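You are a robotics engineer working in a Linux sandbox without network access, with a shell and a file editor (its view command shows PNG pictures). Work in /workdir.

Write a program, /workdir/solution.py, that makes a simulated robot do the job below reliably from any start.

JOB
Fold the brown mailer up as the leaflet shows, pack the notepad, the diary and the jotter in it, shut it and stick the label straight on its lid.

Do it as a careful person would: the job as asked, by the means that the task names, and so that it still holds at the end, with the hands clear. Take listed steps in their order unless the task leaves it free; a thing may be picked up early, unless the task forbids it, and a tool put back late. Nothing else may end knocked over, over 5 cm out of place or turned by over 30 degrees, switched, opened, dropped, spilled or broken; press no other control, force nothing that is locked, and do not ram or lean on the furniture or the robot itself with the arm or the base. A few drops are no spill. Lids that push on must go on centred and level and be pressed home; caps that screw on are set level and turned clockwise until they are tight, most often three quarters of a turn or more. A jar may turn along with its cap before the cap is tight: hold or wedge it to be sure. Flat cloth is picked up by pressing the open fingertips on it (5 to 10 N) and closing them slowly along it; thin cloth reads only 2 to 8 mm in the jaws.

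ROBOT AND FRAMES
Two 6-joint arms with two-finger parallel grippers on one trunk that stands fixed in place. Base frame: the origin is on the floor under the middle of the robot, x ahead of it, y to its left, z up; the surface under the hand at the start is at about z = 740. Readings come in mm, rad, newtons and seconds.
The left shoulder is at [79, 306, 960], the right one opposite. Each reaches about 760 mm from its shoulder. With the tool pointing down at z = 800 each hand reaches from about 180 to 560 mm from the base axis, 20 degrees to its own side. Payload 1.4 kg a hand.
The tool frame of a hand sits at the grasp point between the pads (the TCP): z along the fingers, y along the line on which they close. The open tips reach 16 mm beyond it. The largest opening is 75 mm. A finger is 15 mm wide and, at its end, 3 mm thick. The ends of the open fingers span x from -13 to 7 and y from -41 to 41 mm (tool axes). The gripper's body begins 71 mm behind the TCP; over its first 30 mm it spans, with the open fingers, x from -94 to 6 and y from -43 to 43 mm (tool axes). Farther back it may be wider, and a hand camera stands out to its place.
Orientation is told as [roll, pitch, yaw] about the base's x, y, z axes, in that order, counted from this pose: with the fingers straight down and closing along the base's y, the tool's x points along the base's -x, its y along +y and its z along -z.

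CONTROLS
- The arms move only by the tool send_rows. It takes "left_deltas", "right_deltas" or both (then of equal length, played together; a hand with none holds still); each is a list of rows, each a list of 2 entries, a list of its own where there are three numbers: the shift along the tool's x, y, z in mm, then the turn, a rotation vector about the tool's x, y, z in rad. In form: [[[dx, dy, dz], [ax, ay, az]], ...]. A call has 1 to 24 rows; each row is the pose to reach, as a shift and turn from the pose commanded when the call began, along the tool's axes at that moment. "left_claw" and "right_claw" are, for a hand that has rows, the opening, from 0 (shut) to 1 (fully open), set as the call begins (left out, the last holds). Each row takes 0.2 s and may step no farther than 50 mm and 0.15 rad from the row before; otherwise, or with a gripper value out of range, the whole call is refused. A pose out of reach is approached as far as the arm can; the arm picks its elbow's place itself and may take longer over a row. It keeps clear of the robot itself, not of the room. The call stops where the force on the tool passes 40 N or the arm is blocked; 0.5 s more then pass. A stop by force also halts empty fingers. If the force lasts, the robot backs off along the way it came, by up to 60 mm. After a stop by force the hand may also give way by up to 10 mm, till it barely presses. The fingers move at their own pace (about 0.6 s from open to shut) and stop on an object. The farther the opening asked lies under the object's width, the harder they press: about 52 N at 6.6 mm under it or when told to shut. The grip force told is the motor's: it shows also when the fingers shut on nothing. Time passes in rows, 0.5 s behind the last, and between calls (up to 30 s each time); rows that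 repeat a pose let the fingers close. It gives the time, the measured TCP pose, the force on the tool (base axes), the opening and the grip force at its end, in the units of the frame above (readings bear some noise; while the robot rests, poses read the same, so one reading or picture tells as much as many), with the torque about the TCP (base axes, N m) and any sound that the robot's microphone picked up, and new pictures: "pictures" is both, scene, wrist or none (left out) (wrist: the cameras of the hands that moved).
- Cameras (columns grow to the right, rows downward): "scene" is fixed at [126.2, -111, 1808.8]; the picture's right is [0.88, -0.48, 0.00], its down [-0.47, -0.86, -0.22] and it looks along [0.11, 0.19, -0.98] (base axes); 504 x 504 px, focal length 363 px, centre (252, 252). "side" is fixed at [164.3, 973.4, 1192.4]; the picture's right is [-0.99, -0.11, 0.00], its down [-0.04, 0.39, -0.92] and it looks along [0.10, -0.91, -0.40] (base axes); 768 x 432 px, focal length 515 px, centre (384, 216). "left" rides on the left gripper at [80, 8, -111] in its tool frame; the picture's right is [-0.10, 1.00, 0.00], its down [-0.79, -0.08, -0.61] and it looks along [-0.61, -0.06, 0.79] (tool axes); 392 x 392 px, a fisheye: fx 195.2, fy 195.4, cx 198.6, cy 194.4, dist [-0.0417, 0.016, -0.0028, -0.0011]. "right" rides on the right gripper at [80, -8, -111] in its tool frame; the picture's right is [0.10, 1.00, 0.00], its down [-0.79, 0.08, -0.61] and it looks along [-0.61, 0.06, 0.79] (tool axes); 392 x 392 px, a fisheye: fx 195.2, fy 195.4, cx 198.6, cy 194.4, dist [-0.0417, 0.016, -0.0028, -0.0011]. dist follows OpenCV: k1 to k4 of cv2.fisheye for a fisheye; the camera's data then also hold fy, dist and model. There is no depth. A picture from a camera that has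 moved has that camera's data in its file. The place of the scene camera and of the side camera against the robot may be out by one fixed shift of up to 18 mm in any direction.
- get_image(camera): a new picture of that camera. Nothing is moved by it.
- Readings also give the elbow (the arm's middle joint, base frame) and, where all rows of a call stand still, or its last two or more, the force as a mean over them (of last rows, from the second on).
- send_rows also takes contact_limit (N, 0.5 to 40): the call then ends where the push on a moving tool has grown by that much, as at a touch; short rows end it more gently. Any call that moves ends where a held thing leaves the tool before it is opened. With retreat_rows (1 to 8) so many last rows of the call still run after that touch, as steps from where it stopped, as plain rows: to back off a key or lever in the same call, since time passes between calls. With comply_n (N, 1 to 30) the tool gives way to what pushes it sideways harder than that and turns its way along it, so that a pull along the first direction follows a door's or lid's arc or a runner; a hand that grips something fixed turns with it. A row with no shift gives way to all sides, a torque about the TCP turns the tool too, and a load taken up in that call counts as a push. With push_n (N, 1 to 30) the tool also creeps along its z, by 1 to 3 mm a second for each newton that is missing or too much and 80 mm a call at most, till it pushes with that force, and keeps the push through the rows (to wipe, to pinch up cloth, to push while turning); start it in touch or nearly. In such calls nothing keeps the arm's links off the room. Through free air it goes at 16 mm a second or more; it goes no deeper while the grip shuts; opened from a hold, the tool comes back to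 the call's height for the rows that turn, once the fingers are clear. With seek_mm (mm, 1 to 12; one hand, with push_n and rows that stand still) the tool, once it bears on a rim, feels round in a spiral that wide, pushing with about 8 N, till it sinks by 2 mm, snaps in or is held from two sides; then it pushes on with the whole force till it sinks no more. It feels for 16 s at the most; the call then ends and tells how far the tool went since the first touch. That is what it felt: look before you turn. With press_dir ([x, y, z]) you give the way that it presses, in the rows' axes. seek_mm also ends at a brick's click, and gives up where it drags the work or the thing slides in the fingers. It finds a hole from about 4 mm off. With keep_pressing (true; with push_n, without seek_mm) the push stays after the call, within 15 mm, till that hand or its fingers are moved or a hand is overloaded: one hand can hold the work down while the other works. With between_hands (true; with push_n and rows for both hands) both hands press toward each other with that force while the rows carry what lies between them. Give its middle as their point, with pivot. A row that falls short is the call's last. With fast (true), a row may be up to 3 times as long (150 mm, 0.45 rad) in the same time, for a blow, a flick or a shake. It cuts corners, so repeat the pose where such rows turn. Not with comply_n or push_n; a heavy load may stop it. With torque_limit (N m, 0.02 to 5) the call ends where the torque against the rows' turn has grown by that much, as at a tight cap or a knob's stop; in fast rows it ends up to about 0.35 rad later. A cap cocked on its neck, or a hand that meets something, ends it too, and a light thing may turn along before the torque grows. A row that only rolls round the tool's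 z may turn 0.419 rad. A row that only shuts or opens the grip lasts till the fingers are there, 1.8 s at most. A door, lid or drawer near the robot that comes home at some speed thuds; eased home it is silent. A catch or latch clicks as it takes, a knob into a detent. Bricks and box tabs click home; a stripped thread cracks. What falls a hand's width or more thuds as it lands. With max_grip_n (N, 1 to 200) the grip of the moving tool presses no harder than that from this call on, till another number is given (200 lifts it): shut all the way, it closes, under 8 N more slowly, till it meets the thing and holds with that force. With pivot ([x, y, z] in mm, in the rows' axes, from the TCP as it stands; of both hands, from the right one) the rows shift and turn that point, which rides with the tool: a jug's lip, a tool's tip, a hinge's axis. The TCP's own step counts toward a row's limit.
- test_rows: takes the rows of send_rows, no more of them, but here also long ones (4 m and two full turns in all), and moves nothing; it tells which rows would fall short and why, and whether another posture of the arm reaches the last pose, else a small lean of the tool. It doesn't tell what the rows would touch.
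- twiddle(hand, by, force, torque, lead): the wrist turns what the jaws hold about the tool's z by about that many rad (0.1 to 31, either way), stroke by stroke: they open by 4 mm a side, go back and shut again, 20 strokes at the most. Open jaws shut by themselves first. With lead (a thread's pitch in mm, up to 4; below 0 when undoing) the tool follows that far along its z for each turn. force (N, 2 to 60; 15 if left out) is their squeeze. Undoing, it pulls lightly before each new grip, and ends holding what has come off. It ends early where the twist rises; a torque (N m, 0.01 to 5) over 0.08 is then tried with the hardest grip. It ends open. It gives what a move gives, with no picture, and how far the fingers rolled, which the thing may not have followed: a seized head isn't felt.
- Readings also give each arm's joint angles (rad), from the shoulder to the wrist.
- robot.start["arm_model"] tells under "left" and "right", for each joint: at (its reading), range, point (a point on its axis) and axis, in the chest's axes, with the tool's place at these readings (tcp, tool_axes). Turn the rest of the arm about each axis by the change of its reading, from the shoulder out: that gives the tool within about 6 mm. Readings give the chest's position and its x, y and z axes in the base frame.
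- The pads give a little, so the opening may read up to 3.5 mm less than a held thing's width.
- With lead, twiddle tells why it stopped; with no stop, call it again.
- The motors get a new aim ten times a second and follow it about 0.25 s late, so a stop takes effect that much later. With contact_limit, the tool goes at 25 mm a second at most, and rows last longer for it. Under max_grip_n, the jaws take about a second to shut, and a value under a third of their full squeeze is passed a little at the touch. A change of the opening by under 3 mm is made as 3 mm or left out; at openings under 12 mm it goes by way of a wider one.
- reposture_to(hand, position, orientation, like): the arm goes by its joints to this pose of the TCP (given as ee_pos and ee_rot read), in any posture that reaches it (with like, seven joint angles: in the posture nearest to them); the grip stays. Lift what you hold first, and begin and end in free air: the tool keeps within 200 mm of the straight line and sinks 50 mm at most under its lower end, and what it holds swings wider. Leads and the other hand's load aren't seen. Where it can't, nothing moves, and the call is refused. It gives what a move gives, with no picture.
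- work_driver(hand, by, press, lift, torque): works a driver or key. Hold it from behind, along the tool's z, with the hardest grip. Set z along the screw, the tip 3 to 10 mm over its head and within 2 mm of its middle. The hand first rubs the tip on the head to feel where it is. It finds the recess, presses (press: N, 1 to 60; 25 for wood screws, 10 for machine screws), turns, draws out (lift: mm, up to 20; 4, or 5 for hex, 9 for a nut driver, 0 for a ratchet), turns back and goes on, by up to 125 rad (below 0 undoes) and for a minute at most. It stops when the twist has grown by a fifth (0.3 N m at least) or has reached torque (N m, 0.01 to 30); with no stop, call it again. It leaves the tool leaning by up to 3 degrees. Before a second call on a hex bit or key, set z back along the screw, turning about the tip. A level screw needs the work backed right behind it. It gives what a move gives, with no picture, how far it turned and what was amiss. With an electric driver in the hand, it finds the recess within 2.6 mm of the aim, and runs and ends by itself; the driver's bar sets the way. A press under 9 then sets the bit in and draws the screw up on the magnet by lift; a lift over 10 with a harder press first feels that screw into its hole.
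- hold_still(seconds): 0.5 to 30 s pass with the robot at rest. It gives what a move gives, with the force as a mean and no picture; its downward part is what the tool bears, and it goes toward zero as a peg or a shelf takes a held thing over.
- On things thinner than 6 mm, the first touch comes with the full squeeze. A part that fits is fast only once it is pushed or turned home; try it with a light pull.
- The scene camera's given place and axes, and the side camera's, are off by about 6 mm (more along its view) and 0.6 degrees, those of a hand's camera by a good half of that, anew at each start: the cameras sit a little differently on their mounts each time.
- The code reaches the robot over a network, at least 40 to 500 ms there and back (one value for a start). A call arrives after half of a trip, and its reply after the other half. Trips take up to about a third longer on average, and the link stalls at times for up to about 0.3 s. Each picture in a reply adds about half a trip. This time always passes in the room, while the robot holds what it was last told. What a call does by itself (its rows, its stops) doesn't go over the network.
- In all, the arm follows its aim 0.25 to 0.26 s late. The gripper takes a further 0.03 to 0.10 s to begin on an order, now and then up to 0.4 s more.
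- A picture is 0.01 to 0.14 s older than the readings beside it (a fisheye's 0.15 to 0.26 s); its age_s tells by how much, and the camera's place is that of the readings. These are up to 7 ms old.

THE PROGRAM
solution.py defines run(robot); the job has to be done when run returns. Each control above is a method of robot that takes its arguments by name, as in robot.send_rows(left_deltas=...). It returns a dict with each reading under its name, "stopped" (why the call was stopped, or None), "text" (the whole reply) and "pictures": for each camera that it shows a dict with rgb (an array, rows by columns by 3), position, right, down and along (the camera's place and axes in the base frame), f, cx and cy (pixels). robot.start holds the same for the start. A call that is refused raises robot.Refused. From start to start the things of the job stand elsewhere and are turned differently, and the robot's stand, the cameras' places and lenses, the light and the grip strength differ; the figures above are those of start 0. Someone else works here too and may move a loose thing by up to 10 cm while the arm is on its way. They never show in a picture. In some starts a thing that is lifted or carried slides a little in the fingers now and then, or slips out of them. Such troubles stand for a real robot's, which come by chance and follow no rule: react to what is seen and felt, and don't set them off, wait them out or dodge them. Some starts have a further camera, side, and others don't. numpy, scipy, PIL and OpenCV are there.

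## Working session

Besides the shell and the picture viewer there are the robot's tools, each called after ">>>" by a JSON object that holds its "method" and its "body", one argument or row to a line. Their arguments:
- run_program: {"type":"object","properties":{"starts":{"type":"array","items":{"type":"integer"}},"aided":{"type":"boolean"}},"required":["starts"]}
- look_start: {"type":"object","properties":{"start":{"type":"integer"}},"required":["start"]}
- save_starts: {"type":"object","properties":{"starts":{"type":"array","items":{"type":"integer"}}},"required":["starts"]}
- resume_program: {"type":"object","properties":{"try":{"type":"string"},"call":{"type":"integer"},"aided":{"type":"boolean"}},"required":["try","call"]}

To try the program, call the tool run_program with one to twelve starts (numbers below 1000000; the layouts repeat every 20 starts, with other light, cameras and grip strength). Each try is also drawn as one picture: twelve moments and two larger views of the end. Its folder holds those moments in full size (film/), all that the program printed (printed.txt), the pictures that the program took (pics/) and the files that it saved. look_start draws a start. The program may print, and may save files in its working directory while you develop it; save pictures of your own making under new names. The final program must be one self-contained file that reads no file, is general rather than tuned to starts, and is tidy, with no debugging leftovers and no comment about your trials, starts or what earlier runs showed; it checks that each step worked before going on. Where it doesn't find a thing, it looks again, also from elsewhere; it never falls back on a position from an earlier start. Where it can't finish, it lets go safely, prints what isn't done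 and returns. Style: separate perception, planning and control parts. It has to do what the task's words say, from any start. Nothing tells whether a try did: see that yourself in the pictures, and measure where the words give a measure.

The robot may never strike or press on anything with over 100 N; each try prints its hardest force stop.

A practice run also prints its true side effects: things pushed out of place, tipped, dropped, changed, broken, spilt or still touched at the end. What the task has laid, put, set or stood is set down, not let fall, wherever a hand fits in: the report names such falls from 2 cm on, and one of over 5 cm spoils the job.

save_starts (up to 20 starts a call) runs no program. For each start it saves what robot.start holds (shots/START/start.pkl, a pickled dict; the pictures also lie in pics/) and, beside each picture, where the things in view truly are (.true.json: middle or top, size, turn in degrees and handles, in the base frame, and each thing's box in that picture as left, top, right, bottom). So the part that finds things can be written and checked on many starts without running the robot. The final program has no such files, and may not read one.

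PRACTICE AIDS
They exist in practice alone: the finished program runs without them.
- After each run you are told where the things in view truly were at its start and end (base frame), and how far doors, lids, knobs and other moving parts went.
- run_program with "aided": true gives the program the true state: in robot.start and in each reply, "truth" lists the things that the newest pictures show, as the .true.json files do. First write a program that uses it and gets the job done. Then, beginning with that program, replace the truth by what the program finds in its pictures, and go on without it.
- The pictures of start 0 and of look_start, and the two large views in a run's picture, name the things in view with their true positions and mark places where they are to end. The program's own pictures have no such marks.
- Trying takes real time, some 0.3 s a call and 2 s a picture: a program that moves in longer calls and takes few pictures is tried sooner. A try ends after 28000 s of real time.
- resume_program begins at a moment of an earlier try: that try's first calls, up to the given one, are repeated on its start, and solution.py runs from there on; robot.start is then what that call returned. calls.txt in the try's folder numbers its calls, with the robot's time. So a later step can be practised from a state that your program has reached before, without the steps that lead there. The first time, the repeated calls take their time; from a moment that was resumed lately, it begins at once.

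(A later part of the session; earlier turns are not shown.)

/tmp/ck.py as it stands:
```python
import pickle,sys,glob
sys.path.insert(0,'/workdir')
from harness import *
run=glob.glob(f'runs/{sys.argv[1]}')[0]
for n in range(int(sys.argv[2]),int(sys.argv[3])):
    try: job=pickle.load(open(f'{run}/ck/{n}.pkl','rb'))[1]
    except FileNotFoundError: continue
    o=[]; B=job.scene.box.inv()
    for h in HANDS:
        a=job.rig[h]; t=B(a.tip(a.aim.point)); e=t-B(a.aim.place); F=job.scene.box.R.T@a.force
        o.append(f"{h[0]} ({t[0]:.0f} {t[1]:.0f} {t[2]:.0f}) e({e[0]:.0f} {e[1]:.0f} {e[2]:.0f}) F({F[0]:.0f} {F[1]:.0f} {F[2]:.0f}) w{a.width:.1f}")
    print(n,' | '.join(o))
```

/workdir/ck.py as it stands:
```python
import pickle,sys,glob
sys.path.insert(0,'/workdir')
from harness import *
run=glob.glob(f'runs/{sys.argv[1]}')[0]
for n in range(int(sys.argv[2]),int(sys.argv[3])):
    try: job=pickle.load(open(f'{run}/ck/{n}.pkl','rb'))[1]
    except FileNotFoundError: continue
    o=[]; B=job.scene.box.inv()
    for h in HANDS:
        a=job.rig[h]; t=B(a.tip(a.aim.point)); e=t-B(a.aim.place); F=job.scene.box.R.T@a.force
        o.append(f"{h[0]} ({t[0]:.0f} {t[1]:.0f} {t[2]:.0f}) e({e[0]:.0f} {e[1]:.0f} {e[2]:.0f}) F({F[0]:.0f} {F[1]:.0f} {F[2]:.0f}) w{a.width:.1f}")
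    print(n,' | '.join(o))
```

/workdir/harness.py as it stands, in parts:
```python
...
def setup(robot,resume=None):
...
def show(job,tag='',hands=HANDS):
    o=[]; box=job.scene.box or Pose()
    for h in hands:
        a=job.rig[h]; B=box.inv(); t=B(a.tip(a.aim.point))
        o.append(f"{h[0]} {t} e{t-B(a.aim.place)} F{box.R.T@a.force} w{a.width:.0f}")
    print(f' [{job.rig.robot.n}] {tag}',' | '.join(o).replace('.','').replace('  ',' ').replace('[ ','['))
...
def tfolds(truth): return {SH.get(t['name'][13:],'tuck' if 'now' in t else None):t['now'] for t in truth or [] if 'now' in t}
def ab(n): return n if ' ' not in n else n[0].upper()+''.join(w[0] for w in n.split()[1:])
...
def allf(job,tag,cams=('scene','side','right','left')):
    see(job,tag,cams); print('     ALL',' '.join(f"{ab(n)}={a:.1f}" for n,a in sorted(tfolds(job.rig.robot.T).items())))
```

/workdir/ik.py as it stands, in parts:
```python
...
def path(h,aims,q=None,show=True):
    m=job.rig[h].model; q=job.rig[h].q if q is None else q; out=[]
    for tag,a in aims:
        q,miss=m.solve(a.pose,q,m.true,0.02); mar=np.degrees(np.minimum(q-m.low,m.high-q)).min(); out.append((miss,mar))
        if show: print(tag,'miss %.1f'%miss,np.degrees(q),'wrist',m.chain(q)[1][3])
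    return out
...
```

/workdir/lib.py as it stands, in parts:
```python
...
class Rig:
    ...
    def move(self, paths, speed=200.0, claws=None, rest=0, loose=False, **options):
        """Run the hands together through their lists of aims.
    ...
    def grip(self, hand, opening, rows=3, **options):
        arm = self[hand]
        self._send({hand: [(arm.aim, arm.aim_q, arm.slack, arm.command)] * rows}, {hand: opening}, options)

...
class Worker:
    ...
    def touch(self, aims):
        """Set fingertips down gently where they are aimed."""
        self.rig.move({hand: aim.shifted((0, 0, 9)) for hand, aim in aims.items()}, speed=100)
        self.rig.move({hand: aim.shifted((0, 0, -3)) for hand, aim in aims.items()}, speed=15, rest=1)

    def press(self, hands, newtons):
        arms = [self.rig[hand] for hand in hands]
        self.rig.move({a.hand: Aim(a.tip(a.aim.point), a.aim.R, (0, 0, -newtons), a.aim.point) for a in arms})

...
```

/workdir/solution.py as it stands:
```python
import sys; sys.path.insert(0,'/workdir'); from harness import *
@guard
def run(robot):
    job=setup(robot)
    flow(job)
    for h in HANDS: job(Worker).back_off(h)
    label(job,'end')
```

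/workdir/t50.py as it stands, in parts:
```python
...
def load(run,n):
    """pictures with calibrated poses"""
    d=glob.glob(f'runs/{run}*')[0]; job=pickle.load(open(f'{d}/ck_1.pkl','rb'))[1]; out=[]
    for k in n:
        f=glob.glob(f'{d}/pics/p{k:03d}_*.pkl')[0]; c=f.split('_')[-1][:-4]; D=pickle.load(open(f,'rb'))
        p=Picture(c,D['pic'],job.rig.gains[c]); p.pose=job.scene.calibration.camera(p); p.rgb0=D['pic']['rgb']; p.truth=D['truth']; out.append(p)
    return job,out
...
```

```bash
cd /workdir && ./lg 146_start42 32 | cut -c1-220;  ./lg 146_start54 | sed -n '/== 4/,/== 6/p' | cut -c1-220; ./lg 146_start49 | sed -n '/== 6/,/== 8/p;/== 11/,$p' | cut -c1-220
```

```text
#### 146_start42
 [159] loc bend_front_wall (397,10,5) front=89
 [166] loc raise_front_wall (401,10,5) front=53
 [180] loc overfold_front_wall (406,11,4) front=84 Lfe=-12 Rfe=-12 THINKS front=60 Lfe=-41 Rfe=-41
 [188] loc raise_front_wall (405,11,3) front=93 Lfe=-42 Rfe=-42
== 5 fold_ears @188
 [194] loc fold_ears (406,11,3) front=82 Lfe=87
 [200] loc fold_ears (406,11,3) back=31 Lbe=91
 [207] loc hold_front_wall (406,11,3) front=90
 [212] loc hold_front_wall (406,11,3)
 [218] loc fold_ears (406,11,3) Rfe=87
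 [224] loc fold_ears (405,11,3) Rbe=91
== 6 fold_right_wall @224
 [234] loc fold_right_wall (403,19,4)
 [245] loc fold_right_wall (403,19,4) Ro=38
 [253] loc fold_right_wall (395,15,7) Lw=55 THINKS Lw=37
 [261] loc fold_right_wall (396,15,8)
 [269] loc fold_right_wall (399,9,5)
Trying again: the lid is not caught.
 [281] loc start_over (399,9,5) Lw=43
 [289] loc fold_right_wall (402,11,5) back=43
 [297] loc fold_right_wall (393,6,10) Lw=64 THINKS Lw=44
 [305] loc fold_right_wall (393,6,10)
 [313] loc fold_right_wall (411,-4,-1) back=92 Lw=16 ERR(-3,-1,0) THINKS Lw=44
 [318] loc fold_right_wall (402,-18,-0) THINKS Lw=44
Trying again: the right wall does not click into the floor.
 [350] loc start_over (334,2,9) Lw=39 Ro=50 Rt=15 THINKS Rt=8
 [354] press/hold: right hand out of reach, approached as far as the arm can: row 6 (row 6: the arm would meet the robot's body; short by 14.0 mm and 0.052 rad)
 BLOCKED the right hand falls short press/hold
EXC Blocked the right hand falls short [('fold_right_wall', 1678), ('hold_floor', 1921), ('hold', 1400), ('press', 1396)]
 [354] at exc l [114 125 155] e[5 -0 1] F[-1 -0 -2] w27 | r [-11 -52 2] e[-1 -3 -2] F[-0 -0 11] w0
 [358] exc (337,5,8) back=43 ERR(-3,-3,-0)
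END
== 4 raise_front_wall @124
 [129] loc raise_front_wall (341,76,6) tilt42
 [137] loc bend_front_wall (341,75,7) front=99
 [141] loc bend_front_wall (398,135,5) front=89
 [148] loc raise_front_wall (400,137,5) front=51
 [158] overfold_front_wall/raise_front_wall: stopped in row 8 (right hand): the force on the tool passed its limit at 40 N (the readings are from after the stop); the commanded pose is now the measured one
 [163] loc overfold_front_wall (410,140,-1) front=83 Lfe=-11 Rfe=-11 THINKS front=58 Lfe=-41 Rfe=-41 m0.25
 [166] overfold_front_wall/raise_front_wall: stopped in row 22 (right hand): the arm was blocked (hand on something outside); the commanded pose is now the measured one
 [167] overfold_front_wall/raise_front_wall: stopped in row 3 (right hand): the arm was blocked (hand on something outside); the commanded pose is now the measured one
 [168] overfold_front_wall/raise_front_wall: stopped in row 3 (right hand): the arm was blocked (hand on something outside); the commanded pose is now the measured one
 [169] overfold_front_wall/raise_front_wall: stopped in row 3 (right hand): the arm was blocked (hand on something outside); the commanded pose is now the measured one
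 [170] overfold_front_wall/raise_front_wall: stopped in row 3 (right hand): the arm was blocked (hand on something outside); the commanded pose is now the measured one
 BLOCKED stopped in row 3 (right hand): the arm was blocked (hand on something overfold_front_wall/raise_front_wall
 [184] loc raise_front_wall (409,133,-1) THINKS Lfe=-42 Rfe=-41
== 5 fold_ears @184
 [195] loc fold_ears (409,133,-1) front=71 Lfe=84 THINKS Rfe=-41
 [201] loc fold_ears (408,133,-0) back=31 Lbe=89 THINKS Rfe=-41
 [208] loc hold_front_wall (408,133,-0) front=89 THINKS Rfe=-41 m0.23
 [213] loc hold_front_wall (408,133,-0) THINKS front=81 Rfe=-41
 [219] loc fold_ears (408,133,-0) Rfe=89
 [225] loc fold_ears (408,133,-1) Rbe=90
== 6 fold_right_wall @225
== 6 fold_right_wall @203
 [213] loc fold_right_wall (390,27,5)
 [224] loc fold_right_wall (390,27,5) Ro=37
 [232] loc fold_right_wall (386,28,8) back=86 Lw=2 THINKS Lw=16
 [238] loc fold_right_wall (383,30,6) back=91 lid=-2 THINKS Lw=16
Trying again: the right wall does not click into the floor.
 [294] back_off/start_over: left hand out of reach, approached as far as the arm can: row 1 (row 1: the arm can't take that pose from this posture; short by 0.0 mm and 0.052 rad)
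 [301] loc start_over (358,21,7) Lw=9 lid=1 Ri=104 Ro=90 Rt=75 THINKS Ri=0 Rt=82
 [309] loc fold_right_wall (360,23,7) back=83 Lw=14 THINKS Ri=0 Rt=82
 [317] loc fold_right_wall (354,24,10) Lw=2 THINKS Lw=14 Ri=0 Rt=81 m0.32
 [323] loc fold_right_wall (352,25,8) back=89 THINKS Lw=13 Rt=82
 [341] click_home/lock_side: heard: click, click
 [348] loc fold_right_wall (346,23,7) back=86 Lw=7 Ri=99 Rt=81
== 7 fold_left_wall @348
 [362] click_home/lock_side: heard: click, click
 [369] loc fold_left_wall (398,1,-3) Lfe=90 Li=99 Lo=90 Lt=81 m0.32
 [377] loc fold_left_wall (365,-2,-0) back=89
== 8 pack @377
== 11 stick @529
 [533] rect sight (-1.5,-0.4,-0.3) drop 1.34 ('true', array([-0., -1., 0.]))
 hold 35 -30 1 station [342. -11.] 2 label [ 434. -352.] 27
 [559] travel/align: left hand out of reach, approached as far as the arm can: row 11 (row 11: the arm would meet the other arm; short by 16.0 mm and 0.087 rad)
 BLOCKED the left hand falls short travel/align
Trying again: the left hand falls short.
 [576] loc start_over (342,-11,2) THINKS Lw=90
 [580] rect sight (-0.4,-0.6,-2.6) drop 1.34 ('true', array([ 1., -1., 0.]))
 hold 35 -30 1 station [342. -10.] 2 label [ 435. -355.] 27
 left way 0
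 [611] loc align (342,-11,2) THINKS Lw=90
 [612] rect align (-3.3,0.6,0.1) drop 0.85 ('true', array([-1., 1., -2.]))
 left way 0
 [624] travel/step_aside: left hand out of reach, approached as far as the arm can: row 3 (row 3: the arm would meet the other arm; short by 20.0 mm and 0.052 rad)
 BLOCKED the left hand falls short travel/step_aside
Trying again: the left hand falls short.
 [627] back_off/start_over: left hand out of reach, approached as far as the arm can: row 1 (row 1: the arm would meet the other arm; short by 38.0 mm and 0.017 rad)
 BLOCKED the left hand falls short back_off/start_over
 [629] back_off/start_over: left hand out of reach, approached as far as the arm can: row 1 (row 1: the arm would meet the other arm; short by 39.0 mm and 0.017 rad)
 BLOCKED the left hand falls short back_off/start_over
 [631] back_off/start_over: left hand out of reach, approached as far as the arm can: row 1 (row 1: the arm would meet the other arm; short by 38.0 mm and 0.017 rad)
 BLOCKED the left hand falls short back_off/start_over
 [639] loc start_over (332,-12,2) THINKS Lw=90
 [662] loc inspect (332,-12,2) THINKS Rw=90
 [663] rect inspect (4.8,1.1,-0.3) drop 0.99 ('true', array([ 2., 0., -1.]))
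== done @663 cpu 70
 [671] end (332,-12,2)
 label (array([ 4., -20., 59.]), np.float64(-1.3), 2)
END
```

```bash
cd /workdir && ./lg 146_start42 | head -24 | cut -c1-200; ls runs/146_start42/pics | grep png | sed -n '60,110p' | tr '\n' ' '; python3 ck.py 146_start42 232 270
```

```text
#### 146_start42
== 0 survey @0
 offset [-8. 4.] 1.1 errs ['3,-2,-0', '-1,-2,-1', '-1,0,-1', '1,2,-1']
 stations [335. 0.] [396. 10.] [400. 0.] [360. 0.]
== 1 make_room @41
 [44] slide_one diary [416. 306.] 110 moved 1 err -1,-1,-1
 [56] slide_one diary [461. 331.] 111 moved 5 err -1,-2,-0
 [59] slide_one jotter [626. 262.] 162 moved 0 err -0,0,-0
 [72] slide_one jotter [527. 428.] 162 moved 5 err 1,-2,0
== 2 place_blank @72
 [84] loc drag (349,8,-2)
 [96] loc drag (338,2,5)
== 3 raise_back_wall @96
 [103] loc pry_wing (338,2,5)
 [113] loc raise_back_wall (338,2,5) Lw=6
 [120] loc pry_wing (338,2,5)
 [130] loc raise_back_wall (338,2,5) Lw=37
 [142] loc raise_back_wall (341,3,3) back=45
== 4 raise_front_wall @142
 [147] loc raise_front_wall (342,3,3) tilt43
 [155] loc bend_front_wall (345,1,5) front=98
 [159] loc bend_front_wall (397,10,5) front=89
 [166] loc raise_front_wall (401,10,5) front=53
 [180] loc overfold_front_wall (406,11,4) front=84 Lfe=-12 Rfe=-12 THINKS front=60 Lfe=-41 Rfe=-41
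164_left.png 165_right.png 168_scene.png 169_left.png 170_right.png 177_scene.png 178_left.png 179_right.png 181_scene.png 182_left.png 183_right.png 188_scene.png 189_left.png 190_right.png 203_scene.png 204_left.png 205_right.png 212_scene.png 213_left.png 214_right.png 218_scene.png 219_left.png 220_right.png 224_scene.png 225_left.png 226_right.png 231_scene.png 232_left.png 233_right.png 236_scene.png 237_left.png 238_right.png 242_scene.png 243_left.png 244_right.png 248_scene.png 249_left.png 250_right.png 258_scene.png 259_left.png 260_right.png 269_scene.png 270_left.png 271_right.png 277_scene.png 278_left.png 279_right.png 285_scene.png 286_left.png 287_right.png 293_scene.png 234 l (-62 37 28) e(-6 8 -3) F(-2 2 20) w2.4 | r (-23 -228 173) e(-1 1 3) F(-1 -0 -2) w0.0
235 l (-62 37 28) e(-6 8 -3) F(-1 0 20) w2.4 | r (-12 -49 91) e(-1 1 1) F(-1 -1 1) w0.0
236 l (-62 37 28) e(-6 8 -3) F(-1 1 21) w2.4 | r (-13 -51 10) e(-2 -1 -2) F(-0 -0 2) w0.0
237 l (-62 37 28) e(-6 8 -3) F(-1 1 20) w2.4 | r (-12 -50 4) e(-1 -0 4) F(-4 -2 6) w0.0
238 l (-62 37 28) e(-6 8 -3) F(0 2 20) w2.4 | r (-15 -54 1) e(-3 -4 -3) F(1 -0 16) w0.0
239 l (-59 35 32) e(-2 5 1) F(1 3 8) w2.4 | r (-15 -54 1) e(-3 -4 -3) F(1 2 16) w0.0
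240 l (-58 33 31) e(-1 3 0) F(-0 1 1) w30.3 | r (-15 -54 1) e(-3 -4 -3) F(0 0 15) w0.0
241 l (-58 70 75) e(-2 0 -0) F(4 -2 -3) w30.3 | r (-15 -54 1) e(-3 -4 -3) F(0 -0 15) w0.0
245 l (-32 182 170) e(-1 -1 0) F(-1 -1 -2) w30.3 | r (-15 -52 1) e(-3 -4 -3) F(1 1 15) w0.0
246 l (174 176 51) e(4 1 -0) F(-11 -1 -0) w56.4 | r (-15 -52 1) e(-3 -4 -3) F(1 1 15) w0.0
247 l (181 101 49) e(12 21 -1) F(11 5 -2) w56.1 | r (-13 -56 1) e(-0 -8 -3) F(1 1 16) w0.0
248 l (90 91 125) e(29 11 16) F(10 4 3) w55.8 | r (-18 -56 2) e(-5 -8 -2) F(-5 -3 20) w0.0
249 l (53 85 107) e(-7 5 -2) F(-2 2 2) w0.0 | r (-18 -56 2) e(-5 -8 -2) F(-5 -2 18) w0.0
253 l (18 121 41) e(-56 41 -69) F(1 2 3) w0.0 | r (-13 -52 2) e(-6 -8 -2) F(-5 -1 18) w0.0
254 l (81 175 119) e(-2 -0 -2) F(-5 -2 2) w56.4 | r (-13 -52 2) e(-6 -8 -2) F(-5 -2 18) w0.0
255 l (81 82 119) e(-1 2 -0) F(2 1 3) w56.4 | r (-13 -52 2) e(-6 -8 -2) F(-4 -1 18) w0.0
256 l (42 78 103) e(-18 -2 -6) F(4 -0 -2) w56.4 | r (-13 -51 2) e(-6 -7 -2) F(-5 -1 18) w0.0
257 l (43 79 104) e(-17 -1 -5) F(-3 0 1) w0.0 | r (-13 -51 2) e(-6 -7 -2) F(-5 -3 18) w0.0
261 l (-8 116 39) e(-68 37 -71) F(-3 0 2) w0.0 | r (-13 -52 2) e(-6 -7 -2) F(-4 -2 17) w0.0
262 l (160 175 68) e(-1 0 -0) F(-8 -0 1) w55.8 | r (-13 -52 2) e(-6 -7 -2) F(-4 -1 19) w0.0
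263 l (171 101 64) e(12 21 -3) F(1 5 0) w55.8 | r (-8 -56 2) e(-1 -12 -2) F(-3 -1 17) w0.0
264 l (67 92 104) e(6 12 -5) F(3 3 -0) w55.8 | r (-12 -56 2) e(-5 -12 -2) F(-6 -2 20) w0.0
265 l (44 79 103) e(-17 -1 -7) F(-2 -1 1) w0.0 | r (-12 -56 2) e(-5 -12 -2) F(-5 -3 19) w0.0
269 l (-16 122 39) e(-70 33 -70) F(-1 -1 1) w0.0 | r (-13 -50 2) e(-4 -12 -2) F(-4 -2 19) w0.0
```

```bash
cd /workdir && python3 ck.py 146_start42 305 348; echo; python3 ck.py 146_start49 228 295
```

```text
305 l (-8 117 39) e(-67 38 -70) F(-1 -0 1) w0.0 | r (-12 -53 2) e(-4 -8 -3) F(-4 -1 16) w0.0
306 l (161 177 68) e(-0 2 -1) F(-8 0 0) w56.4 | r (-12 -53 2) e(-4 -8 -3) F(-4 -1 17) w0.0
307 l (157 83 66) e(-2 3 -2) F(-6 1 2) w56.4 | r (-9 -56 2) e(-1 -11 -3) F(-3 -0 15) w0.0
308 l (62 93 101) e(2 13 -9) F(9 2 -2) w56.4 | r (-9 -55 2) e(-1 -10 -3) F(-6 -3 17) w0.0
309 l (82 102 103) e(21 22 -7) F(6 6 1) w2.0 | r (-7 -60 2) e(1 -15 -2) F(-5 -2 16) w0.0
313 l (41 126 95) e(12 26 -14) F(3 7 16) w2.0 | r (-11 -50 2) e(4 -14 -3) F(-4 -3 16) w0.0
314 l (36 117 96) e(6 17 -14) F(3 5 16) w2.0 | r (-15 -35 125) e(-0 -0 1) F(-0 0 -3) w0.0
318 l (43 129 96) e(6 17 -14) F(2 5 14) w2.0 | r (-13 -215 89) e(-3 1 -6) F(-5 3 1) w0.0
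319 l (42 128 96) e(6 16 -14) F(2 3 15) w2.0 | r (-14 -216 61) e(-2 2 -3) F(3 -1 1) w0.0
320 l (42 128 96) e(6 16 -14) F(2 4 14) w2.0 | r (-15 -151 86) e(-3 6 3) F(4 -3 -1) w0.0
321 l (42 128 96) e(5 15 -14) F(3 4 16) w2.0 | r (-17 -106 92) e(-5 7 3) F(3 -2 -1) w60.2
322 l (42 129 95) e(5 17 -14) F(2 3 16) w2.0 | r (5 -114 43) e(13 -38 18) F(-3 -7 20) w59.2
323 l (41 129 95) e(4 17 -15) F(5 4 15) w2.0 | r (-3 -118 28) e(5 -13 6) F(-1 -4 7) w0.0
324 l (40 129 95) e(4 17 -15) F(5 5 16) w2.0 | r (-3 -118 28) e(5 -13 6) F(-0 -4 6) w0.0
325 l (41 129 95) e(4 17 -15) F(5 4 14) w2.0 | r (-5 -135 30) e(3 -33 8) F(-5 -9 9) w29.2
326 l (39 129 95) e(5 17 -14) F(7 1 12) w2.0 | r (-5 -135 30) e(3 -33 8) F(-6 -10 9) w29.2
327 l (38 129 95) e(4 17 -14) F(6 2 12) w2.0 | r (-6 -117 27) e(2 -12 5) F(-1 -2 3) w0.0
328 l (38 129 96) e(4 17 -14) F(6 2 12) w2.0 | r (-6 -117 27) e(2 -12 5) F(-1 -2 4) w0.0
329 l (38 130 95) e(4 17 -14) F(7 2 11) w2.0 | r (-8 -134 29) e(0 -32 7) F(-5 -10 10) w29.2
330 l (38 129 95) e(7 17 -14) F(7 3 11) w2.0 | r (-8 -134 29) e(0 -32 7) F(-7 -12 10) w29.2
331 l (37 129 96) e(6 17 -14) F(7 3 12) w2.0 | r (-8 -117 25) e(0 -12 3) F(0 -1 4) w0.0
332 l (37 129 96) e(6 17 -14) F(6 2 11) w2.0 | r (-8 -117 25) e(0 -12 3) F(0 -0 5) w0.0
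333 l (37 129 95) e(7 17 -14) F(9 2 11) w2.0 | r (-9 -134 27) e(-1 -32 5) F(-6 -11 9) w29.2
334 l (37 129 96) e(9 17 -14) F(7 3 11) w2.0 | r (-9 -134 27) e(-1 -32 5) F(-6 -10 9) w29.2
335 l (37 129 96) e(9 17 -14) F(6 3 12) w2.0 | r (-10 -117 24) e(-2 -12 2) F(-1 -1 3) w0.0
336 l (37 129 96) e(9 17 -14) F(5 3 11) w2.0 | r (-10 -117 24) e(-2 -12 2) F(-1 -1 3) w0.0
337 l (37 129 96) e(9 17 -14) F(6 3 13) w2.0 | r (-12 -134 26) e(-4 -32 4) F(-5 -11 10) w29.2
338 l (35 130 96) e(10 18 -14) F(8 3 11) w2.0 | r (-12 -133 26) e(-4 -31 4) F(-5 -10 9) w29.2
339 l (34 130 96) e(10 18 -14) F(8 3 12) w2.0 | r (-11 -138 27) e(1 -5 1) F(1 1 -1) w29.9
340 l (34 130 95) e(10 18 -14) F(7 3 12) w2.0 | r (-13 -150 30) e(-1 -16 4) F(-0 -3 3) w54.4
341 l (31 128 96) e(6 16 -14) F(5 3 12) w2.0 | r (-34 -138 56) e(-4 -9 -3) F(3 1 -2) w54.7
342 l (31 128 96) e(7 16 -14) F(5 2 12) w2.0 | r (-32 -134 97) e(-2 -5 -0) F(2 0 -2) w54.7
343 l (31 128 96) e(6 16 -14) F(4 3 12) w2.0 | r (-28 -133 137) e(2 -4 3) F(-1 -1 -3) w54.7
344 l (35 128 100) e(5 0 5) F(-1 0 3) w2.0 | r (-28 -133 138) e(2 -3 3) F(-1 -1 -1) w54.7
345 l (36 128 102) e(6 0 6) F(1 1 -0) w27.2 | r (-28 -133 138) e(2 -3 3) F(-0 0 -2) w54.7
346 l (24 159 113) e(2 0 -3) F(2 -1 -3) w27.2 | r (-28 -133 138) e(2 -3 3) F(0 -1 -2) w54.7

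228 l (57 83 106) e(-4 3 -4) F(-2 -0 1) w2.2 | r (-17 -52 1) e(-4 -3 -3) F(-2 -0 15) w0.0
232 l (62 81 100) e(-7 5 -9) F(1 -0 20) w2.2 | r (-13 -52 1) e(-5 -3 -3) F(-2 0 14) w0.0
233 l (57 81 100) e(-7 5 -9) F(6 -0 18) w2.2 | r (-13 -52 1) e(-5 -3 -3) F(-1 -1 15) w0.0
234 l (56 80 100) e(-7 5 -9) F(4 0 17) w2.2 | r (-8 -49 122) e(0 1 -2) F(-0 -1 -4) w0.0
238 l (55 78 100) e(-9 4 -9) F(4 1 16) w2.2 | r (-6 -231 96) e(1 1 1) F(-2 0 -0) w0.0
239 l (54 78 100) e(-9 4 -9) F(4 1 15) w2.2 | r (-11 -216 64) e(1 2 0) F(2 -1 0) w0.0
240 l (55 78 101) e(-9 4 -9) F(2 1 16) w2.2 | r (-11 -152 87) e(1 4 4) F(6 -2 -2) w0.0
241 l (54 78 101) e(-9 4 -9) F(2 3 16) w2.2 | r (-13 -106 95) e(-1 7 6) F(4 -1 -0) w60.2
242 l (55 78 101) e(-9 4 -9) F(3 0 16) w2.2 | r (-15 -83 19) e(-7 -7 -6) F(1 1 3) w60.2
243 l (55 78 101) e(-9 4 -9) F(3 0 16) w2.2 | r (-15 -107 19) e(-7 -2 -3) F(-3 -2 2) w8.3
244 l (55 78 101) e(-9 4 -9) F(2 0 16) w2.2 | r (-22 -108 15) e(-7 -1 -4) F(2 -1 21) w8.3
245 l (55 78 101) e(-9 4 -9) F(2 -1 16) w2.2 | r (-22 -108 13) e(-7 -1 -6) F(1 -1 19) w9.0
246 l (54 78 101) e(-9 4 -9) F(3 0 16) w2.2 | r (-23 -108 7) e(-8 -1 -12) F(3 2 15) w9.3
247 l (54 78 101) e(-9 4 -9) F(3 -0 15) w2.2 | r (-23 -108 6) e(-8 -1 -13) F(3 2 15) w9.0
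248 l (54 78 101) e(-9 4 -8) F(3 -0 16) w2.2 | r (-26 -107 1) e(-11 -0 -18) F(3 3 11) w9.3
249 l (54 78 101) e(-9 4 -8) F(3 0 16) w2.2 | r (-26 -107 1) e(-11 -0 -18) F(3 2 10) w9.3
250 l (54 78 101) e(-9 4 -8) F(2 -0 17) w2.2 | r (-23 -108 3) e(-8 -0 -16) F(2 1 -0) w9.3
251 l (54 77 102) e(-10 3 -8) F(3 -0 16) w2.2 | r (-24 -108 8) e(-10 -0 -12) F(1 0 -6) w9.3
252 l (53 77 102) e(-10 3 -8) F(2 -0 16) w2.2 | r (-9 -100 20) e(-1 2 -2) F(-2 -2 -1) w30.4
253 l (51 77 100) e(-9 3 -9) F(6 0 15) w2.2 | r (-9 -100 20) e(-1 2 -2) F(-1 -2 0) w30.4
254 l (51 77 100) e(-10 3 -9) F(5 1 16) w2.2 | r (-8 -109 19) e(-0 -4 -3) F(2 3 -0) w8.3
255 l (50 77 100) e(-10 3 -10) F(4 1 16) w2.2 | r (-16 -111 13) e(-7 -2 -6) F(-2 2 23) w8.3
256 l (50 77 100) e(-10 3 -10) F(4 0 14) w2.2 | r (-16 -111 13) e(-7 -2 -6) F(-0 0 23) w9.0
257 l (50 77 100) e(-10 3 -10) F(5 1 16) w2.2 | r (-17 -111 4) e(-9 -2 -16) F(2 3 15) w9.3
258 l (50 77 100) e(-10 3 -9) F(5 1 15) w2.2 | r (-17 -111 3) e(-9 -2 -17) F(2 2 16) w9.3
259 l (50 77 100) e(-10 3 -9) F(4 0 16) w2.2 | r (-19 -111 -0) e(-10 -2 -20) F(2 2 14) w9.3
260 l (50 77 100) e(-10 3 -9) F(4 -0 17) w2.2 | r (-19 -111 -0) e(-10 -2 -20) F(4 3 15) w9.3
261 l (50 77 100) e(-10 3 -9) F(5 1 17) w2.2 | r (-14 -110 3) e(-6 -1 -17) F(2 3 1) w9.3
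262 l (49 76 101) e(-11 2 -9) F(4 -0 14) w2.2 | r (-14 -110 6) e(-6 -1 -14) F(1 2 -1) w9.3
263 l (49 76 100) e(-11 2 -9) F(5 -1 16) w2.2 | r (-11 -105 13) e(-3 -3 -9) F(-1 -2 -3) w30.4
264 l (48 76 100) e(-9 2 -9) F(6 -1 16) w2.2 | r (-11 -104 13) e(-3 -2 -9) F(-1 -0 -2) w30.4
265 l (48 76 101) e(-9 2 -9) F(4 0 16) w2.2 | r (-11 -109 13) e(-3 -4 -9) F(4 3 0) w8.6
266 l (48 75 100) e(-10 1 -9) F(5 -0 15) w2.2 | r (-19 -112 6) e(-8 -2 -7) F(1 2 26) w8.6
267 l (48 75 100) e(-10 1 -9) F(4 0 15) w2.2 | r (-19 -112 4) e(-8 -3 -9) F(1 2 22) w9.0
268 l (47 75 100) e(-10 1 -9) F(4 -0 15) w2.2 | r (-20 -111 -1) e(-9 -2 -14) F(1 1 21) w9.0
269 l (47 75 100) e(-10 1 -9) F(4 1 15) w2.2 | r (-20 -111 -1) e(-9 -2 -14) F(1 1 22) w9.0
270 l (47 75 100) e(-10 1 -9) F(4 -1 15) w2.2 | r (-20 -111 -1) e(-9 -2 -14) F(1 1 20) w9.0
271 l (47 75 100) e(-10 1 -9) F(4 0 16) w2.2 | r (-20 -111 -1) e(-9 -2 -14) F(2 2 21) w9.3
272 l (47 75 100) e(-10 1 -9) F(3 -0 16) w2.2 | r (-14 -110 2) e(-3 -1 -11) F(-0 -0 8) w9.3
273 l (47 75 100) e(-10 1 -9) F(4 -0 16) w2.2 | r (-12 -110 4) e(-1 -1 -9) F(2 1 -1) w9.3
274 l (47 75 100) e(-10 1 -9) F(3 0 15) w2.2 | r (-8 -102 21) e(-0 0 -1) F(-1 -2 -3) w30.4
275 l (46 76 100) e(-8 2 -9) F(5 -0 16) w2.2 | r (-8 -102 21) e(-0 0 -1) F(-1 -1 -2) w30.4
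276 l (46 76 100) e(-8 2 -9) F(6 1 15) w2.2 | r (-9 -109 21) e(-1 -4 -1) F(4 2 -0) w8.6
277 l (46 76 100) e(-8 2 -9) F(6 0 15) w2.2 | r (-15 -112 15) e(-6 -3 -5) F(3 2 22) w8.6
278 l (46 76 100) e(-8 2 -9) F(4 1 15) w2.2 | r (-16 -111 15) e(-7 -3 -6) F(2 2 21) w9.0
279 l (46 75 100) e(-8 1 -9) F(5 0 15) w2.2 | r (-17 -111 8) e(-8 -3 -13) F(3 2 16) w9.3
280 l (46 75 100) e(-8 1 -9) F(5 -1 16) w2.2 | r (-17 -111 7) e(-8 -3 -14) F(3 2 15) w9.3
281 l (44 75 100) e(-10 1 -9) F(4 -0 15) w2.2 | r (-24 -111 1) e(-15 -2 -20) F(1 2 12) w9.6
282 l (44 75 100) e(-10 1 -9) F(5 0 16) w2.2 | r (-23 -111 1) e(-15 -2 -20) F(2 1 13) w9.6
283 l (44 74 100) e(-11 0 -9) F(4 -1 16) w2.2 | r (-20 -111 3) e(-11 -2 -17) F(3 2 -1) w9.6
284 l (42 74 100) e(-12 -0 -9) F(4 -1 15) w2.2 | r (-21 -111 7) e(-12 -3 -13) F(0 -0 -7) w9.3
285 l (42 74 100) e(-12 -0 -9) F(4 -0 15) w2.2 | r (-15 -106 14) e(-7 -4 -8) F(-2 -2 -1) w30.4
286 l (41 74 101) e(-10 0 -9) F(6 -2 15) w2.2 | r (-15 -106 14) e(-7 -4 -8) F(-3 -3 -0) w30.4
287 l (41 74 100) e(-10 0 -9) F(6 -2 16) w2.2 | r (-17 -106 12) e(-2 -0 -2) F(-3 -2 2) w30.4
288 l (41 74 100) e(-10 0 -9) F(5 -1 15) w2.2 | r (-19 -106 11) e(-4 -0 -3) F(1 0 1) w55.4
289 l (41 74 100) e(-11 -0 -9) F(5 -1 15) w2.2 | r (-32 -105 46) e(-1 -0 -3) F(3 1 -2) w55.4
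290 l (40 74 100) e(-11 -0 -9) F(5 -2 14) w2.2 | r (-30 -106 84) e(1 -0 -2) F(2 1 -2) w55.4
291 l (40 74 100) e(-11 -0 -9) F(6 -0 16) w2.2 | r (-30 -105 123) e(1 1 -1) F(-1 -1 -3) w55.4
292 l (40 74 100) e(-11 -0 -9) F(5 -1 16) w2.2 | r (-30 -104 162) e(1 1 -0) F(-1 -1 -3) w55.4
293 l (44 72 106) e(6 -2 5) F(-2 0 4) w2.2 | r (-30 -105 162) e(1 0 -0) F(-0 -0 -2) w55.4
294 l (46 72 107) e(7 -2 6) F(1 0 0) w27.2 | r (-30 -105 162) e(1 0 -0) F(-0 -0 -2) w55.4
```

```bash
cd /workdir && cat > tf.py <<'EOF'
import sys,pickle,glob
sys.path.insert(0,'/workdir')
from harness import *
run=glob.glob(f'runs/{sys.argv[1]}')[0]
a,b=int(sys.argv[2]),int(sys.argv[3])
last=None;acc={}
rows=[]
for f in sorted(glob.glob(run+'/pics/p*.pkl')):
    n=int(f.split('/')[-1][1:4])
    if a<=n<=b:
        d=pickle.load(open(f,'rb'))
        if last is not None and n>last+1: rows.append((last,where,acc)); acc={}
        acc.update(tfolds(d['truth'])); last=n; where=d['where'][:1]
rows.append((last,where,acc))
for n,w,acc in rows: print(n,w,' '.join(f"{ab(k)}={v:.0f}" for k,v in sorted(acc.items()) if abs(v)>1.5))
EOF
python3 tf.py 146_start49 195 350; for s in 51 52 53 55 58 60 70 54; do n=$(grep -m1 -B3 'heard: click' runs/146_start$s/log.txt | grep -o '^ *\[[0-9]*\] loc' | tail -1 | tr -dc 0-9); c=$(grep -m1 'heard: click' runs/146_start$s/log.txt | grep -o '\[[0-9]*\]' | tr -dc 0-9); echo "start $s click@$c"; python3 tf.py 146_start$s $((n-3)) $((c+10)); done
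```

```text
197 ['fold_ears'] back=32 front=90 Lbe=90 Lfe=85 Rfe=90
203 ['fold_ears'] front=90 Lbe=90 Lfe=85 Rbe=90
213 ['fold_right_wall'] back=34 front=91 Lbe=90 Lfe=85 Rfe=90
224 ['fold_right_wall'] back=34 front=91 Lbe=90 Lfe=85 Rbe=90 Rfe=90 Ro=37
232 ['fold_right_wall'] back=86 front=91 Lbe=90 Lw=2 lid=2 Rbe=90 Rfe=90 Ro=36
238 ['fold_right_wall'] back=91 Lbe=90 Lfe=85 Lw=3 lid=-2
301 ['start_over'] Lbe=89 Lfe=85 Lw=9 Rbe=90 Rfe=90 Ri=104 Ro=90 Rt=75
309 ['fold_right_wall'] back=83 front=91 Lw=14 Rbe=90 Rfe=90 Ri=104 Ro=90 Rt=75
317 ['fold_right_wall'] back=85 front=91 Lbe=89 Lw=2 lid=3 Rbe=90 Rfe=90 Ri=105 Ro=90 Rt=74
323 ['fold_right_wall'] back=89 Lbe=89 Lfe=85 Lw=3 Ro=90 Rt=74
348 ['fold_right_wall'] back=86 front=90 Lw=7 Rbe=90 Rfe=90 Ri=99 Ro=90 Rt=81
start 51 click@253
245 ['fold_right_wall'] back=88 Lbe=87 Lfe=84 Lw=3 lid=2 Ro=38
260 ['fold_right_wall'] back=86 front=90 Lw=9 Rbe=90 Rfe=90 Ri=100 Ro=90 Rt=80
start 52 click@263
256 ['fold_right_wall'] back=90 Lbe=89 Lfe=85 Lw=3
270 ['fold_right_wall'] back=86 front=90 Lw=7 Rbe=90 Rfe=90 Ri=99 Ro=90 Rt=81
start 53 click@227
219 ['fold_right_wall'] back=86 Lbe=88 Lfe=86 Lw=3 lid=4 Ro=37
234 ['fold_right_wall'] back=86 front=88 Lw=8 Rbe=90 Rfe=90 Ri=99 Ro=90 Rt=81
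start 55 click@214
206 ['fold_right_wall'] back=87 Lbe=88 Lfe=86 Lw=3 lid=3 Ro=38
221 ['fold_right_wall'] back=86 front=91 Lw=9 Rbe=90 Rfe=90 Ri=100 Ro=90 Rt=81
start 58 click@234
227 ['fold_right_wall'] back=89 Lbe=89 Lfe=85 Lw=3 Ro=37
241 ['fold_right_wall'] back=86 front=89 Lw=8 Rbe=90 Rfe=90 Ri=96 Ro=90 Rt=85
start 60 click@251
244 ['fold_right_wall'] back=92 Lbe=89 Lfe=89 Lw=3 lid=-3
258 ['fold_right_wall'] back=86 front=90 Lbe=89 Lw=7 Rbe=90 Rfe=90 Ri=100 Ro=90 Rt=80
start 70 click@257
246 ['fold_right_wall'] back=85 Lbe=90 Lfe=86 Lw=3 lid=6
264 ['fold_right_wall'] back=86 front=90 Lw=9 Rbe=90 Rfe=90 Ri=99 Ro=90 Rt=81
start 54 click@268
260 ['fold_right_wall'] back=92 Lbe=89 Lfe=83 Lw=3 lid=-2 Ro=37
275 ['fold_right_wall'] back=87 front=88 Lw=8 Rbe=90 Rfe=90 Ri=100 Ro=90 Rt=81
```

```bash
cd /workdir && python3 ck.py 146_start49 323 342; echo; python3 ck.py 146_start51 245 255; echo; python3 ck.py 146_start70 246 259; echo;  python3 ck.py 146_start54 260 269
```

```text
323 l (57 81 105) e(-7 4 -4) F(4 1 18) w2.2 | r (-9 -227 95) e(0 1 -0) F(-7 2 0) w0.0
324 l (56 81 105) e(-8 4 -4) F(5 2 18) w2.2 | r (-12 -217 65) e(0 1 1) F(3 -3 -0) w0.0
325 l (56 80 105) e(-8 3 -4) F(4 3 20) w2.2 | r (-13 -150 88) e(-1 7 5) F(4 1 -2) w0.0
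326 l (56 80 105) e(-8 3 -4) F(5 2 18) w2.2 | r (-15 -104 94) e(-3 9 5) F(4 -1 -1) w59.8
327 l (56 80 105) e(-8 4 -4) F(2 1 18) w2.2 | r (-17 -91 17) e(-9 -15 -8) F(0 -0 2) w59.8
328 l (56 80 105) e(-8 3 -4) F(3 1 18) w2.2 | r (-15 -105 18) e(-7 -0 -4) F(-4 -2 1) w8.6
329 l (56 80 105) e(-8 3 -4) F(3 1 18) w2.2 | r (-22 -106 15) e(-6 -1 -4) F(4 1 22) w8.6
330 l (56 80 105) e(-8 3 -4) F(2 1 18) w2.2 | r (-22 -106 14) e(-7 -1 -4) F(1 -0 20) w9.0
331 l (56 80 105) e(-8 3 -4) F(2 2 17) w2.2 | r (-21 -105 9) e(-6 -0 -9) F(2 1 15) w9.3
332 l (56 80 105) e(-8 3 -4) F(2 0 17) w2.2 | r (-21 -106 8) e(-6 -0 -10) F(2 1 15) w9.3
333 l (55 80 105) e(-9 3 -4) F(2 1 18) w2.2 | r (-24 -105 1) e(-9 -0 -17) F(4 3 11) w9.3
334 l (55 80 105) e(-9 3 -4) F(3 2 17) w2.2 | r (-24 -105 1) e(-9 -0 -17) F(3 2 12) w9.3
335 l (55 80 105) e(-9 3 -4) F(3 1 18) w2.2 | r (-22 -105 3) e(-7 0 -15) F(4 2 -1) w9.3
336 l (55 80 105) e(-9 3 -4) F(3 1 17) w2.2 | r (-23 -104 8) e(-8 1 -11) F(2 0 -6) w9.3
337 l (55 80 105) e(-9 3 -4) F(3 1 18) w2.2 | r (-9 -100 19) e(-1 2 -3) F(-2 -2 0) w30.4
338 l (54 79 105) e(-7 3 -4) F(6 0 18) w2.2 | r (-9 -100 19) e(-1 2 -3) F(-3 -1 0) w30.4
339 l (54 79 105) e(-7 3 -4) F(5 1 17) w2.2 | r (-9 -106 19) e(-1 -1 -3) F(3 3 0) w8.6
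340 l (54 79 105) e(-7 2 -4) F(5 -0 16) w2.2 | r (-18 -109 10) e(-9 -3 -8) F(1 2 29) w8.6
341 l (53 79 105) e(-8 2 -4) F(4 0 17) w2.2 | r (-19 -108 -1) e(-10 -2 -19) F(2 3 20) w9.3

245 l (58 81 102) e(-4 6 -7) F(4 0 17) w2.0 | r (-9 -230 94) e(-1 -1 -1) F(-4 2 1) w0.0
246 l (57 81 102) e(-3 6 -7) F(6 0 18) w2.0 | r (-9 -230 93) e(-1 -1 -2) F(-4 1 1) w0.0
247 l (57 81 102) e(-3 5 -7) F(5 1 16) w2.0 | r (-14 -219 61) e(-2 -1 -3) F(1 -1 2) w0.0
248 l (55 81 103) e(-5 5 -7) F(4 2 17) w2.0 | r (-12 -152 86) e(-0 5 3) F(3 -2 -0) w0.0
249 l (56 80 103) e(-4 5 -6) F(2 2 18) w2.0 | r (-16 -105 92) e(-4 8 4) F(3 -2 -1) w59.2
250 l (55 81 103) e(-5 5 -7) F(2 0 17) w2.0 | r (-14 -81 20) e(-6 -5 -5) F(0 -0 4) w59.4
251 l (55 81 103) e(-5 6 -7) F(1 0 16) w2.0 | r (-12 -105 22) e(-4 0 -0) F(-2 0 5) w8.4
252 l (55 81 103) e(-5 5 -7) F(3 0 16) w2.2 | r (-19 -107 18) e(-7 -2 -4) F(3 1 23) w8.4
253 l (55 81 103) e(-5 5 -7) F(2 0 17) w2.0 | r (-19 -107 13) e(-6 -3 -8) F(0 0 19) w9.2
254 l (56 81 103) e(-4 5 -6) F(1 -0 18) w2.0 | r (-14 -106 15) e(-1 -1 -6) F(-0 -0 4) w9.0

246 l (59 83 101) e(-1 6 -8) F(5 1 18) w2.0 | r (-10 -231 99) e(0 -2 4) F(-3 2 1) w0.0
247 l (56 83 101) e(-1 6 -8) F(5 0 17) w2.0 | r (-10 -232 98) e(0 -2 3) F(-4 2 1) w0.0
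248 l (56 83 101) e(-1 6 -8) F(5 1 17) w2.0 | r (-12 -221 66) e(0 -3 2) F(1 -2 1) w0.0
249 l (55 83 101) e(-2 6 -8) F(3 3 16) w2.0 | r (-12 -155 90) e(0 1 6) F(5 -3 -2) w0.0
250 l (54 83 101) e(-2 5 -8) F(3 3 17) w2.0 | r (-14 -106 98) e(-2 7 9) F(5 -2 -1) w60.0
251 l (56 82 102) e(-0 5 -7) F(1 0 16) w2.0 | r (-15 -83 21) e(-7 -7 -4) F(-0 1 4) w60.0
252 l (56 82 102) e(-1 5 -7) F(2 1 17) w2.0 | r (-13 -106 22) e(-5 -1 0) F(-2 -0 3) w8.5
253 l (56 82 102) e(-1 5 -7) F(2 -0 17) w2.0 | r (-22 -104 16) e(-9 2 -6) F(4 3 17) w8.5
254 l (56 82 102) e(-1 5 -7) F(2 0 17) w2.2 | r (-22 -105 16) e(-8 1 -6) F(4 2 15) w9.0
255 l (56 82 102) e(-1 5 -7) F(2 -0 18) w2.0 | r (-22 -104 15) e(-8 1 -7) F(4 3 14) w9.2
256 l (56 82 102) e(-1 5 -7) F(0 1 16) w2.0 | r (-22 -104 15) e(-8 1 -7) F(2 3 14) w9.2
257 l (56 82 102) e(-1 5 -7) F(2 0 17) w2.0 | r (-23 -104 12) e(-9 1 -10) F(4 3 12) w9.5
258 l (56 82 102) e(-1 5 -7) F(2 -1 18) w2.0 | r (-19 -104 15) e(-6 1 -7) F(4 3 3) w9.5

260 l (54 81 102) e(-7 3 -8) F(5 1 19) w2.1 | r (-16 -229 94) e(-1 -1 -1) F(1 0 2) w0.0
261 l (54 81 102) e(-7 3 -8) F(6 1 18) w2.1 | r (-13 -219 63) e(-1 -1 -1) F(0 -0 2) w0.0
262 l (53 81 102) e(-7 3 -8) F(6 2 19) w2.1 | r (-10 -152 89) e(2 5 6) F(5 1 -3) w0.0
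263 l (54 80 102) e(-7 2 -8) F(3 4 19) w2.1 | r (-14 -104 97) e(-2 9 8) F(0 -2 3) w60.5
264 l (54 81 102) e(-7 3 -8) F(4 -0 18) w2.1 | r (-12 -81 21) e(-4 -5 -4) F(0 0 3) w60.5
265 l (54 81 102) e(-7 3 -8) F(6 0 19) w2.1 | r (-12 -104 22) e(-4 1 0) F(-3 -3 2) w8.5
266 l (54 81 102) e(-7 3 -8) F(5 -0 18) w2.1 | r (-19 -106 18) e(-7 -2 -5) F(1 1 20) w8.5
267 l (54 81 102) e(-7 3 -8) F(4 -0 19) w2.1 | r (-18 -105 17) e(-6 -1 -5) F(1 -0 20) w9.2
268 l (54 81 102) e(-7 3 -8) F(5 -0 20) w2.1 | r (-17 -105 16) e(-6 -1 -6) F(1 0 19) w9.4
```

```bash
cd /workdir && ls runs/146_start49/ runs/146_start49/film; ls runs/146_start49/pics | grep -E '^p(29[5-9]|30[01]).*png'
```

```text
runs/146_start49/:
calls.txt
ck
ck_0.pkl
ck_1.pkl
ck_10.pkl
ck_11.pkl
ck_12.pkl
ck_2.pkl
ck_3.pkl
ck_4.pkl
ck_5.pkl
ck_6.pkl
ck_7.pkl
ck_8.pkl
ck_9.pkl
film
film.png
log.txt
pics
printed.txt
solution.py

runs/146_start49/film:
00_0s.png
01_85s.png
02_174s.png
03_313s.png
04_427s.png
05_557s.png
06_676s.png
07_711s.png
08_782s.png
09_851s.png
10_937s.png
11_1017s.png
p299_scene.png
p300_left.png
p301_right.png
```

```bash
cd /workdir && cat > solution.py <<'EOF'
import sys; sys.path.insert(0,'/workdir'); from harness import *
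@guard
def run(robot):
    job=setup(robot,('146_start49',252))
    w=job(BoxFolder); rig=job.rig; hand=R
    allf(job,'a',('scene','right'))
    turn=(0,22,0)
    rig.move({hand:[w.aim(hand,(-22,103,75),turn)]})
    allf(job,'b',('scene','right'))
    turn=(-60,15,0)
    rig.move({hand:[w.aim(hand,(-8,104,75),turn)]},claws={hand:0},rest=1)
    w.touch({hand:w.aim(hand,(-8,104,61),turn)}); show(job,'touch')
    for n in (8,14,20,26):
        w.press([hand],n); rig.grip(hand,0,2); show(job,f'press {n}')
        if rig.clicks: break
    allf(job,'c',('scene','right','left'))
EOF
```

```text
(no output)
```

>>> {"method": "resume_program", "body": {
  "try": "146_start49",
  "call": 252,
  "aided": true
}}

```text
start 49: the program ran to its end; ended at 424 s after 15 calls; force stops 0; side effects: order box lid is still touched; order box left dust is still touched; order box right roll is still touched; picture: runs/147_start49/film.png
truly, at the start (base frame, mm): brown mailer middle [421.0, -20.0, 741.0], turned -69.0 degrees; notepad middle [482.0, 272.0, 748.0], turned -30.0 degrees; brown mailer inside top [425.0, -19.0, 743.0], turned -69.0 degrees; diary middle [471.0, 402.0, 748.0], turned 72.0 degrees; jotter middle [633.0, 285.0, 748.0], turned 145.0 degrees; label middle [440.0, -356.0, 815.0], turned -63.0 degrees; brown mailer left inner wall middle [347.0, 167.0, 741.0], turned to 0.0 degrees (shut 90.0, open 0.0); brown mailer front wall middle [339.0, -52.0, 741.0], turned to 0.0 degrees (shut 90.0, open 0.0); brown mailer left wall top middle [359.0, 138.0, 741.0], turned to 0.0 degrees (shut 90.0, open 0.0); brown mailer right front ear middle [388.0, -174.0, 741.0], turned to -0.0 degrees (shut 90.0, open 0.0); brown mailer left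 outer wall middle [371.0, 108.0, 741.0], turned to -0.0 degrees (shut 90.0, open 0.0); brown mailer left back ear middle [454.0, 133.0, 741.0], turned to 0.0 degrees (shut 90.0, open 0.0); brown mailer left front ear middle [292.0, 70.0, 741.0], turned to -0.0 degrees (shut 90.0, open 0.0); brown mailer right outer wall middle [471.0, -148.0, 741.0], turned to -0.0 degrees (shut 90.0, open 0.0); brown mailer right wall top middle [483.0, -178.0, 741.0], turned to 0.0 degrees (shut 90.0, open 0.0); brown mailer right inner wall middle [495.0, -208.0, 741.0], turned to 0.0 degrees (shut 90.0, open 0.0)
truly, at the end (base frame, mm): brown mailer middle [385.0, 24.0, 741.0], turned -85.0 degrees; notepad middle [374.0, 318.0, 748.0], turned -30.0 degrees; brown mailer inside top [389.0, 25.0, 743.0], turned -85.0 degrees; diary middle [471.0, 402.0, 748.0], turned 72.0 degrees; jotter middle [549.0, 304.0, 748.0], turned 145.0 degrees; label middle [440.0, -356.0, 815.0], turned -63.0 degrees; brown mailer right wall top middle [393.0, -80.0, 800.0], turned to 81.0 degrees (shut 90.0, open 0.0); brown mailer left lid wing middle [433.0, 147.0, 858.0], turned to 3.6 degrees (shut 90.0, open 0.0); brown mailer right inner wall middle [393.0, -77.0, 772.0], turned to 98.3 degrees (shut 90.0, open 0.0); brown mailer right outer wall middle [393.0, -84.0, 771.0], turned to 89.9 degrees (shut 90.0, open 0.0); brown mailer right front ear middle [361.0, -83.0, 769.0], turned to 89.6 degrees (shut 90.0, open 0.0); brown mailer right back ear middle [426.0, -78.0, 769.0], turned to 89.6 degrees (shut 90.0, open 0.0); brown mailer right lid wing middle [454.0, -89.0, 858.0], turned to -1.1 degrees (shut 90.0, open 0.0); brown mailer left back ear middle [409.0, 132.0, 769.0], turned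 to 89.5 degrees (shut 90.0, open 0.0); brown mailer lid middle [444.0, 29.0, 857.0], turned to -1.2 degrees (shut 90.0, open 0.0); brown mailer front wall middle [326.0, 20.0, 770.0], turned to 91.2 degrees (shut 90.0, open 0.0)
truly, parts that move: brown mailer left inner wall turns from 90 (shut) to 0 (open) degrees: 0 at the start, 0 to 0 on the way, -0 at the end; brown mailer front wall turns from 90 (shut) to 0 (open) degrees: 0 at the start, 0 to 161.9 on the way, 91.2 at the end; brown mailer left wall top turns from 90 (shut) to 0 (open) degrees: 0 at the start, 0 to 0.2 on the way, 0.1 at the end; brown mailer right front ear turns from 90 (shut) to 0 (open) degrees: -0 at the start, -78.8 to 172 on the way, 89.6 at the end; brown mailer left outer wall turns from 90 (shut) to 0 (open) degrees: -0 at the start, -0 to 0.9 on the way, 0.1 at the end; brown mailer left back ear turns from 90 (shut) to 0 (open) degrees: 0 at the start, 0 to 172 on the way, 89.5 at the end; brown mailer left front ear turns from 90 (shut) to 0 (open) degrees: -0 at the start, -78.8 to 164.9 on the way, 84.9 at the end; brown mailer right outer wall turns from 90 (shut) to 0 (open) degrees: -0 at the start, -0 to 90.1 on the way, 89.9 at the end
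```

```bash
cd /workdir && ./lg 147
```

```text
#### 147_start49
resumed at 252 off 0.1
 [254] a (377,28,5) Ri=108 Ro=90 Rt=71 ERR(5,2,1)
 ALL front=91.2 Lbe=89.5 Lw=3.7 lid=-0.9 Rbe=89.6 Rfe=89.6 Ri=107.9 Ro=89.8 Rt=71.0 Rw=-1.1
 [257] b (377,28,5) ERR(5,2,1)
 ALL front=91.2 Lbe=89.5 Lw=3.8 lid=-0.9 Rbe=89.6 Rfe=89.6 Ri=107.9 Ro=89.8 Rt=71.0 Rw=-1.1
 [260] touch l [53 76 101] e[-11 2 -8] F[2 -2 15] w2 | r [-9 -104 61] e[-1 0 3] F[-2 -2 4] w0
 [262] press 8 l [52 76 101] e[-11 2 -8] F[2 -1 16] w2 | r [-10 -103 61] e[-1 1 -0] F[3 0 4] w0
 [263] press: heard: click, click
 [264] press 14 l [52 76 101] e[-11 2 -8] F[2 -1 16] w2 | r [-11 -102 59] e[-1 1 -2] F[4 2 12] w0
 [267] c (377,28,5) Ri=98 Rt=81 ERR(5,2,1)
 ALL front=91.2 Lbe=89.5 Lw=3.6 lid=-1.2 Rbe=89.6 Rfe=89.6 Ri=98.3 Ro=89.9 Rt=81.0 Rw=-1.1
END
```

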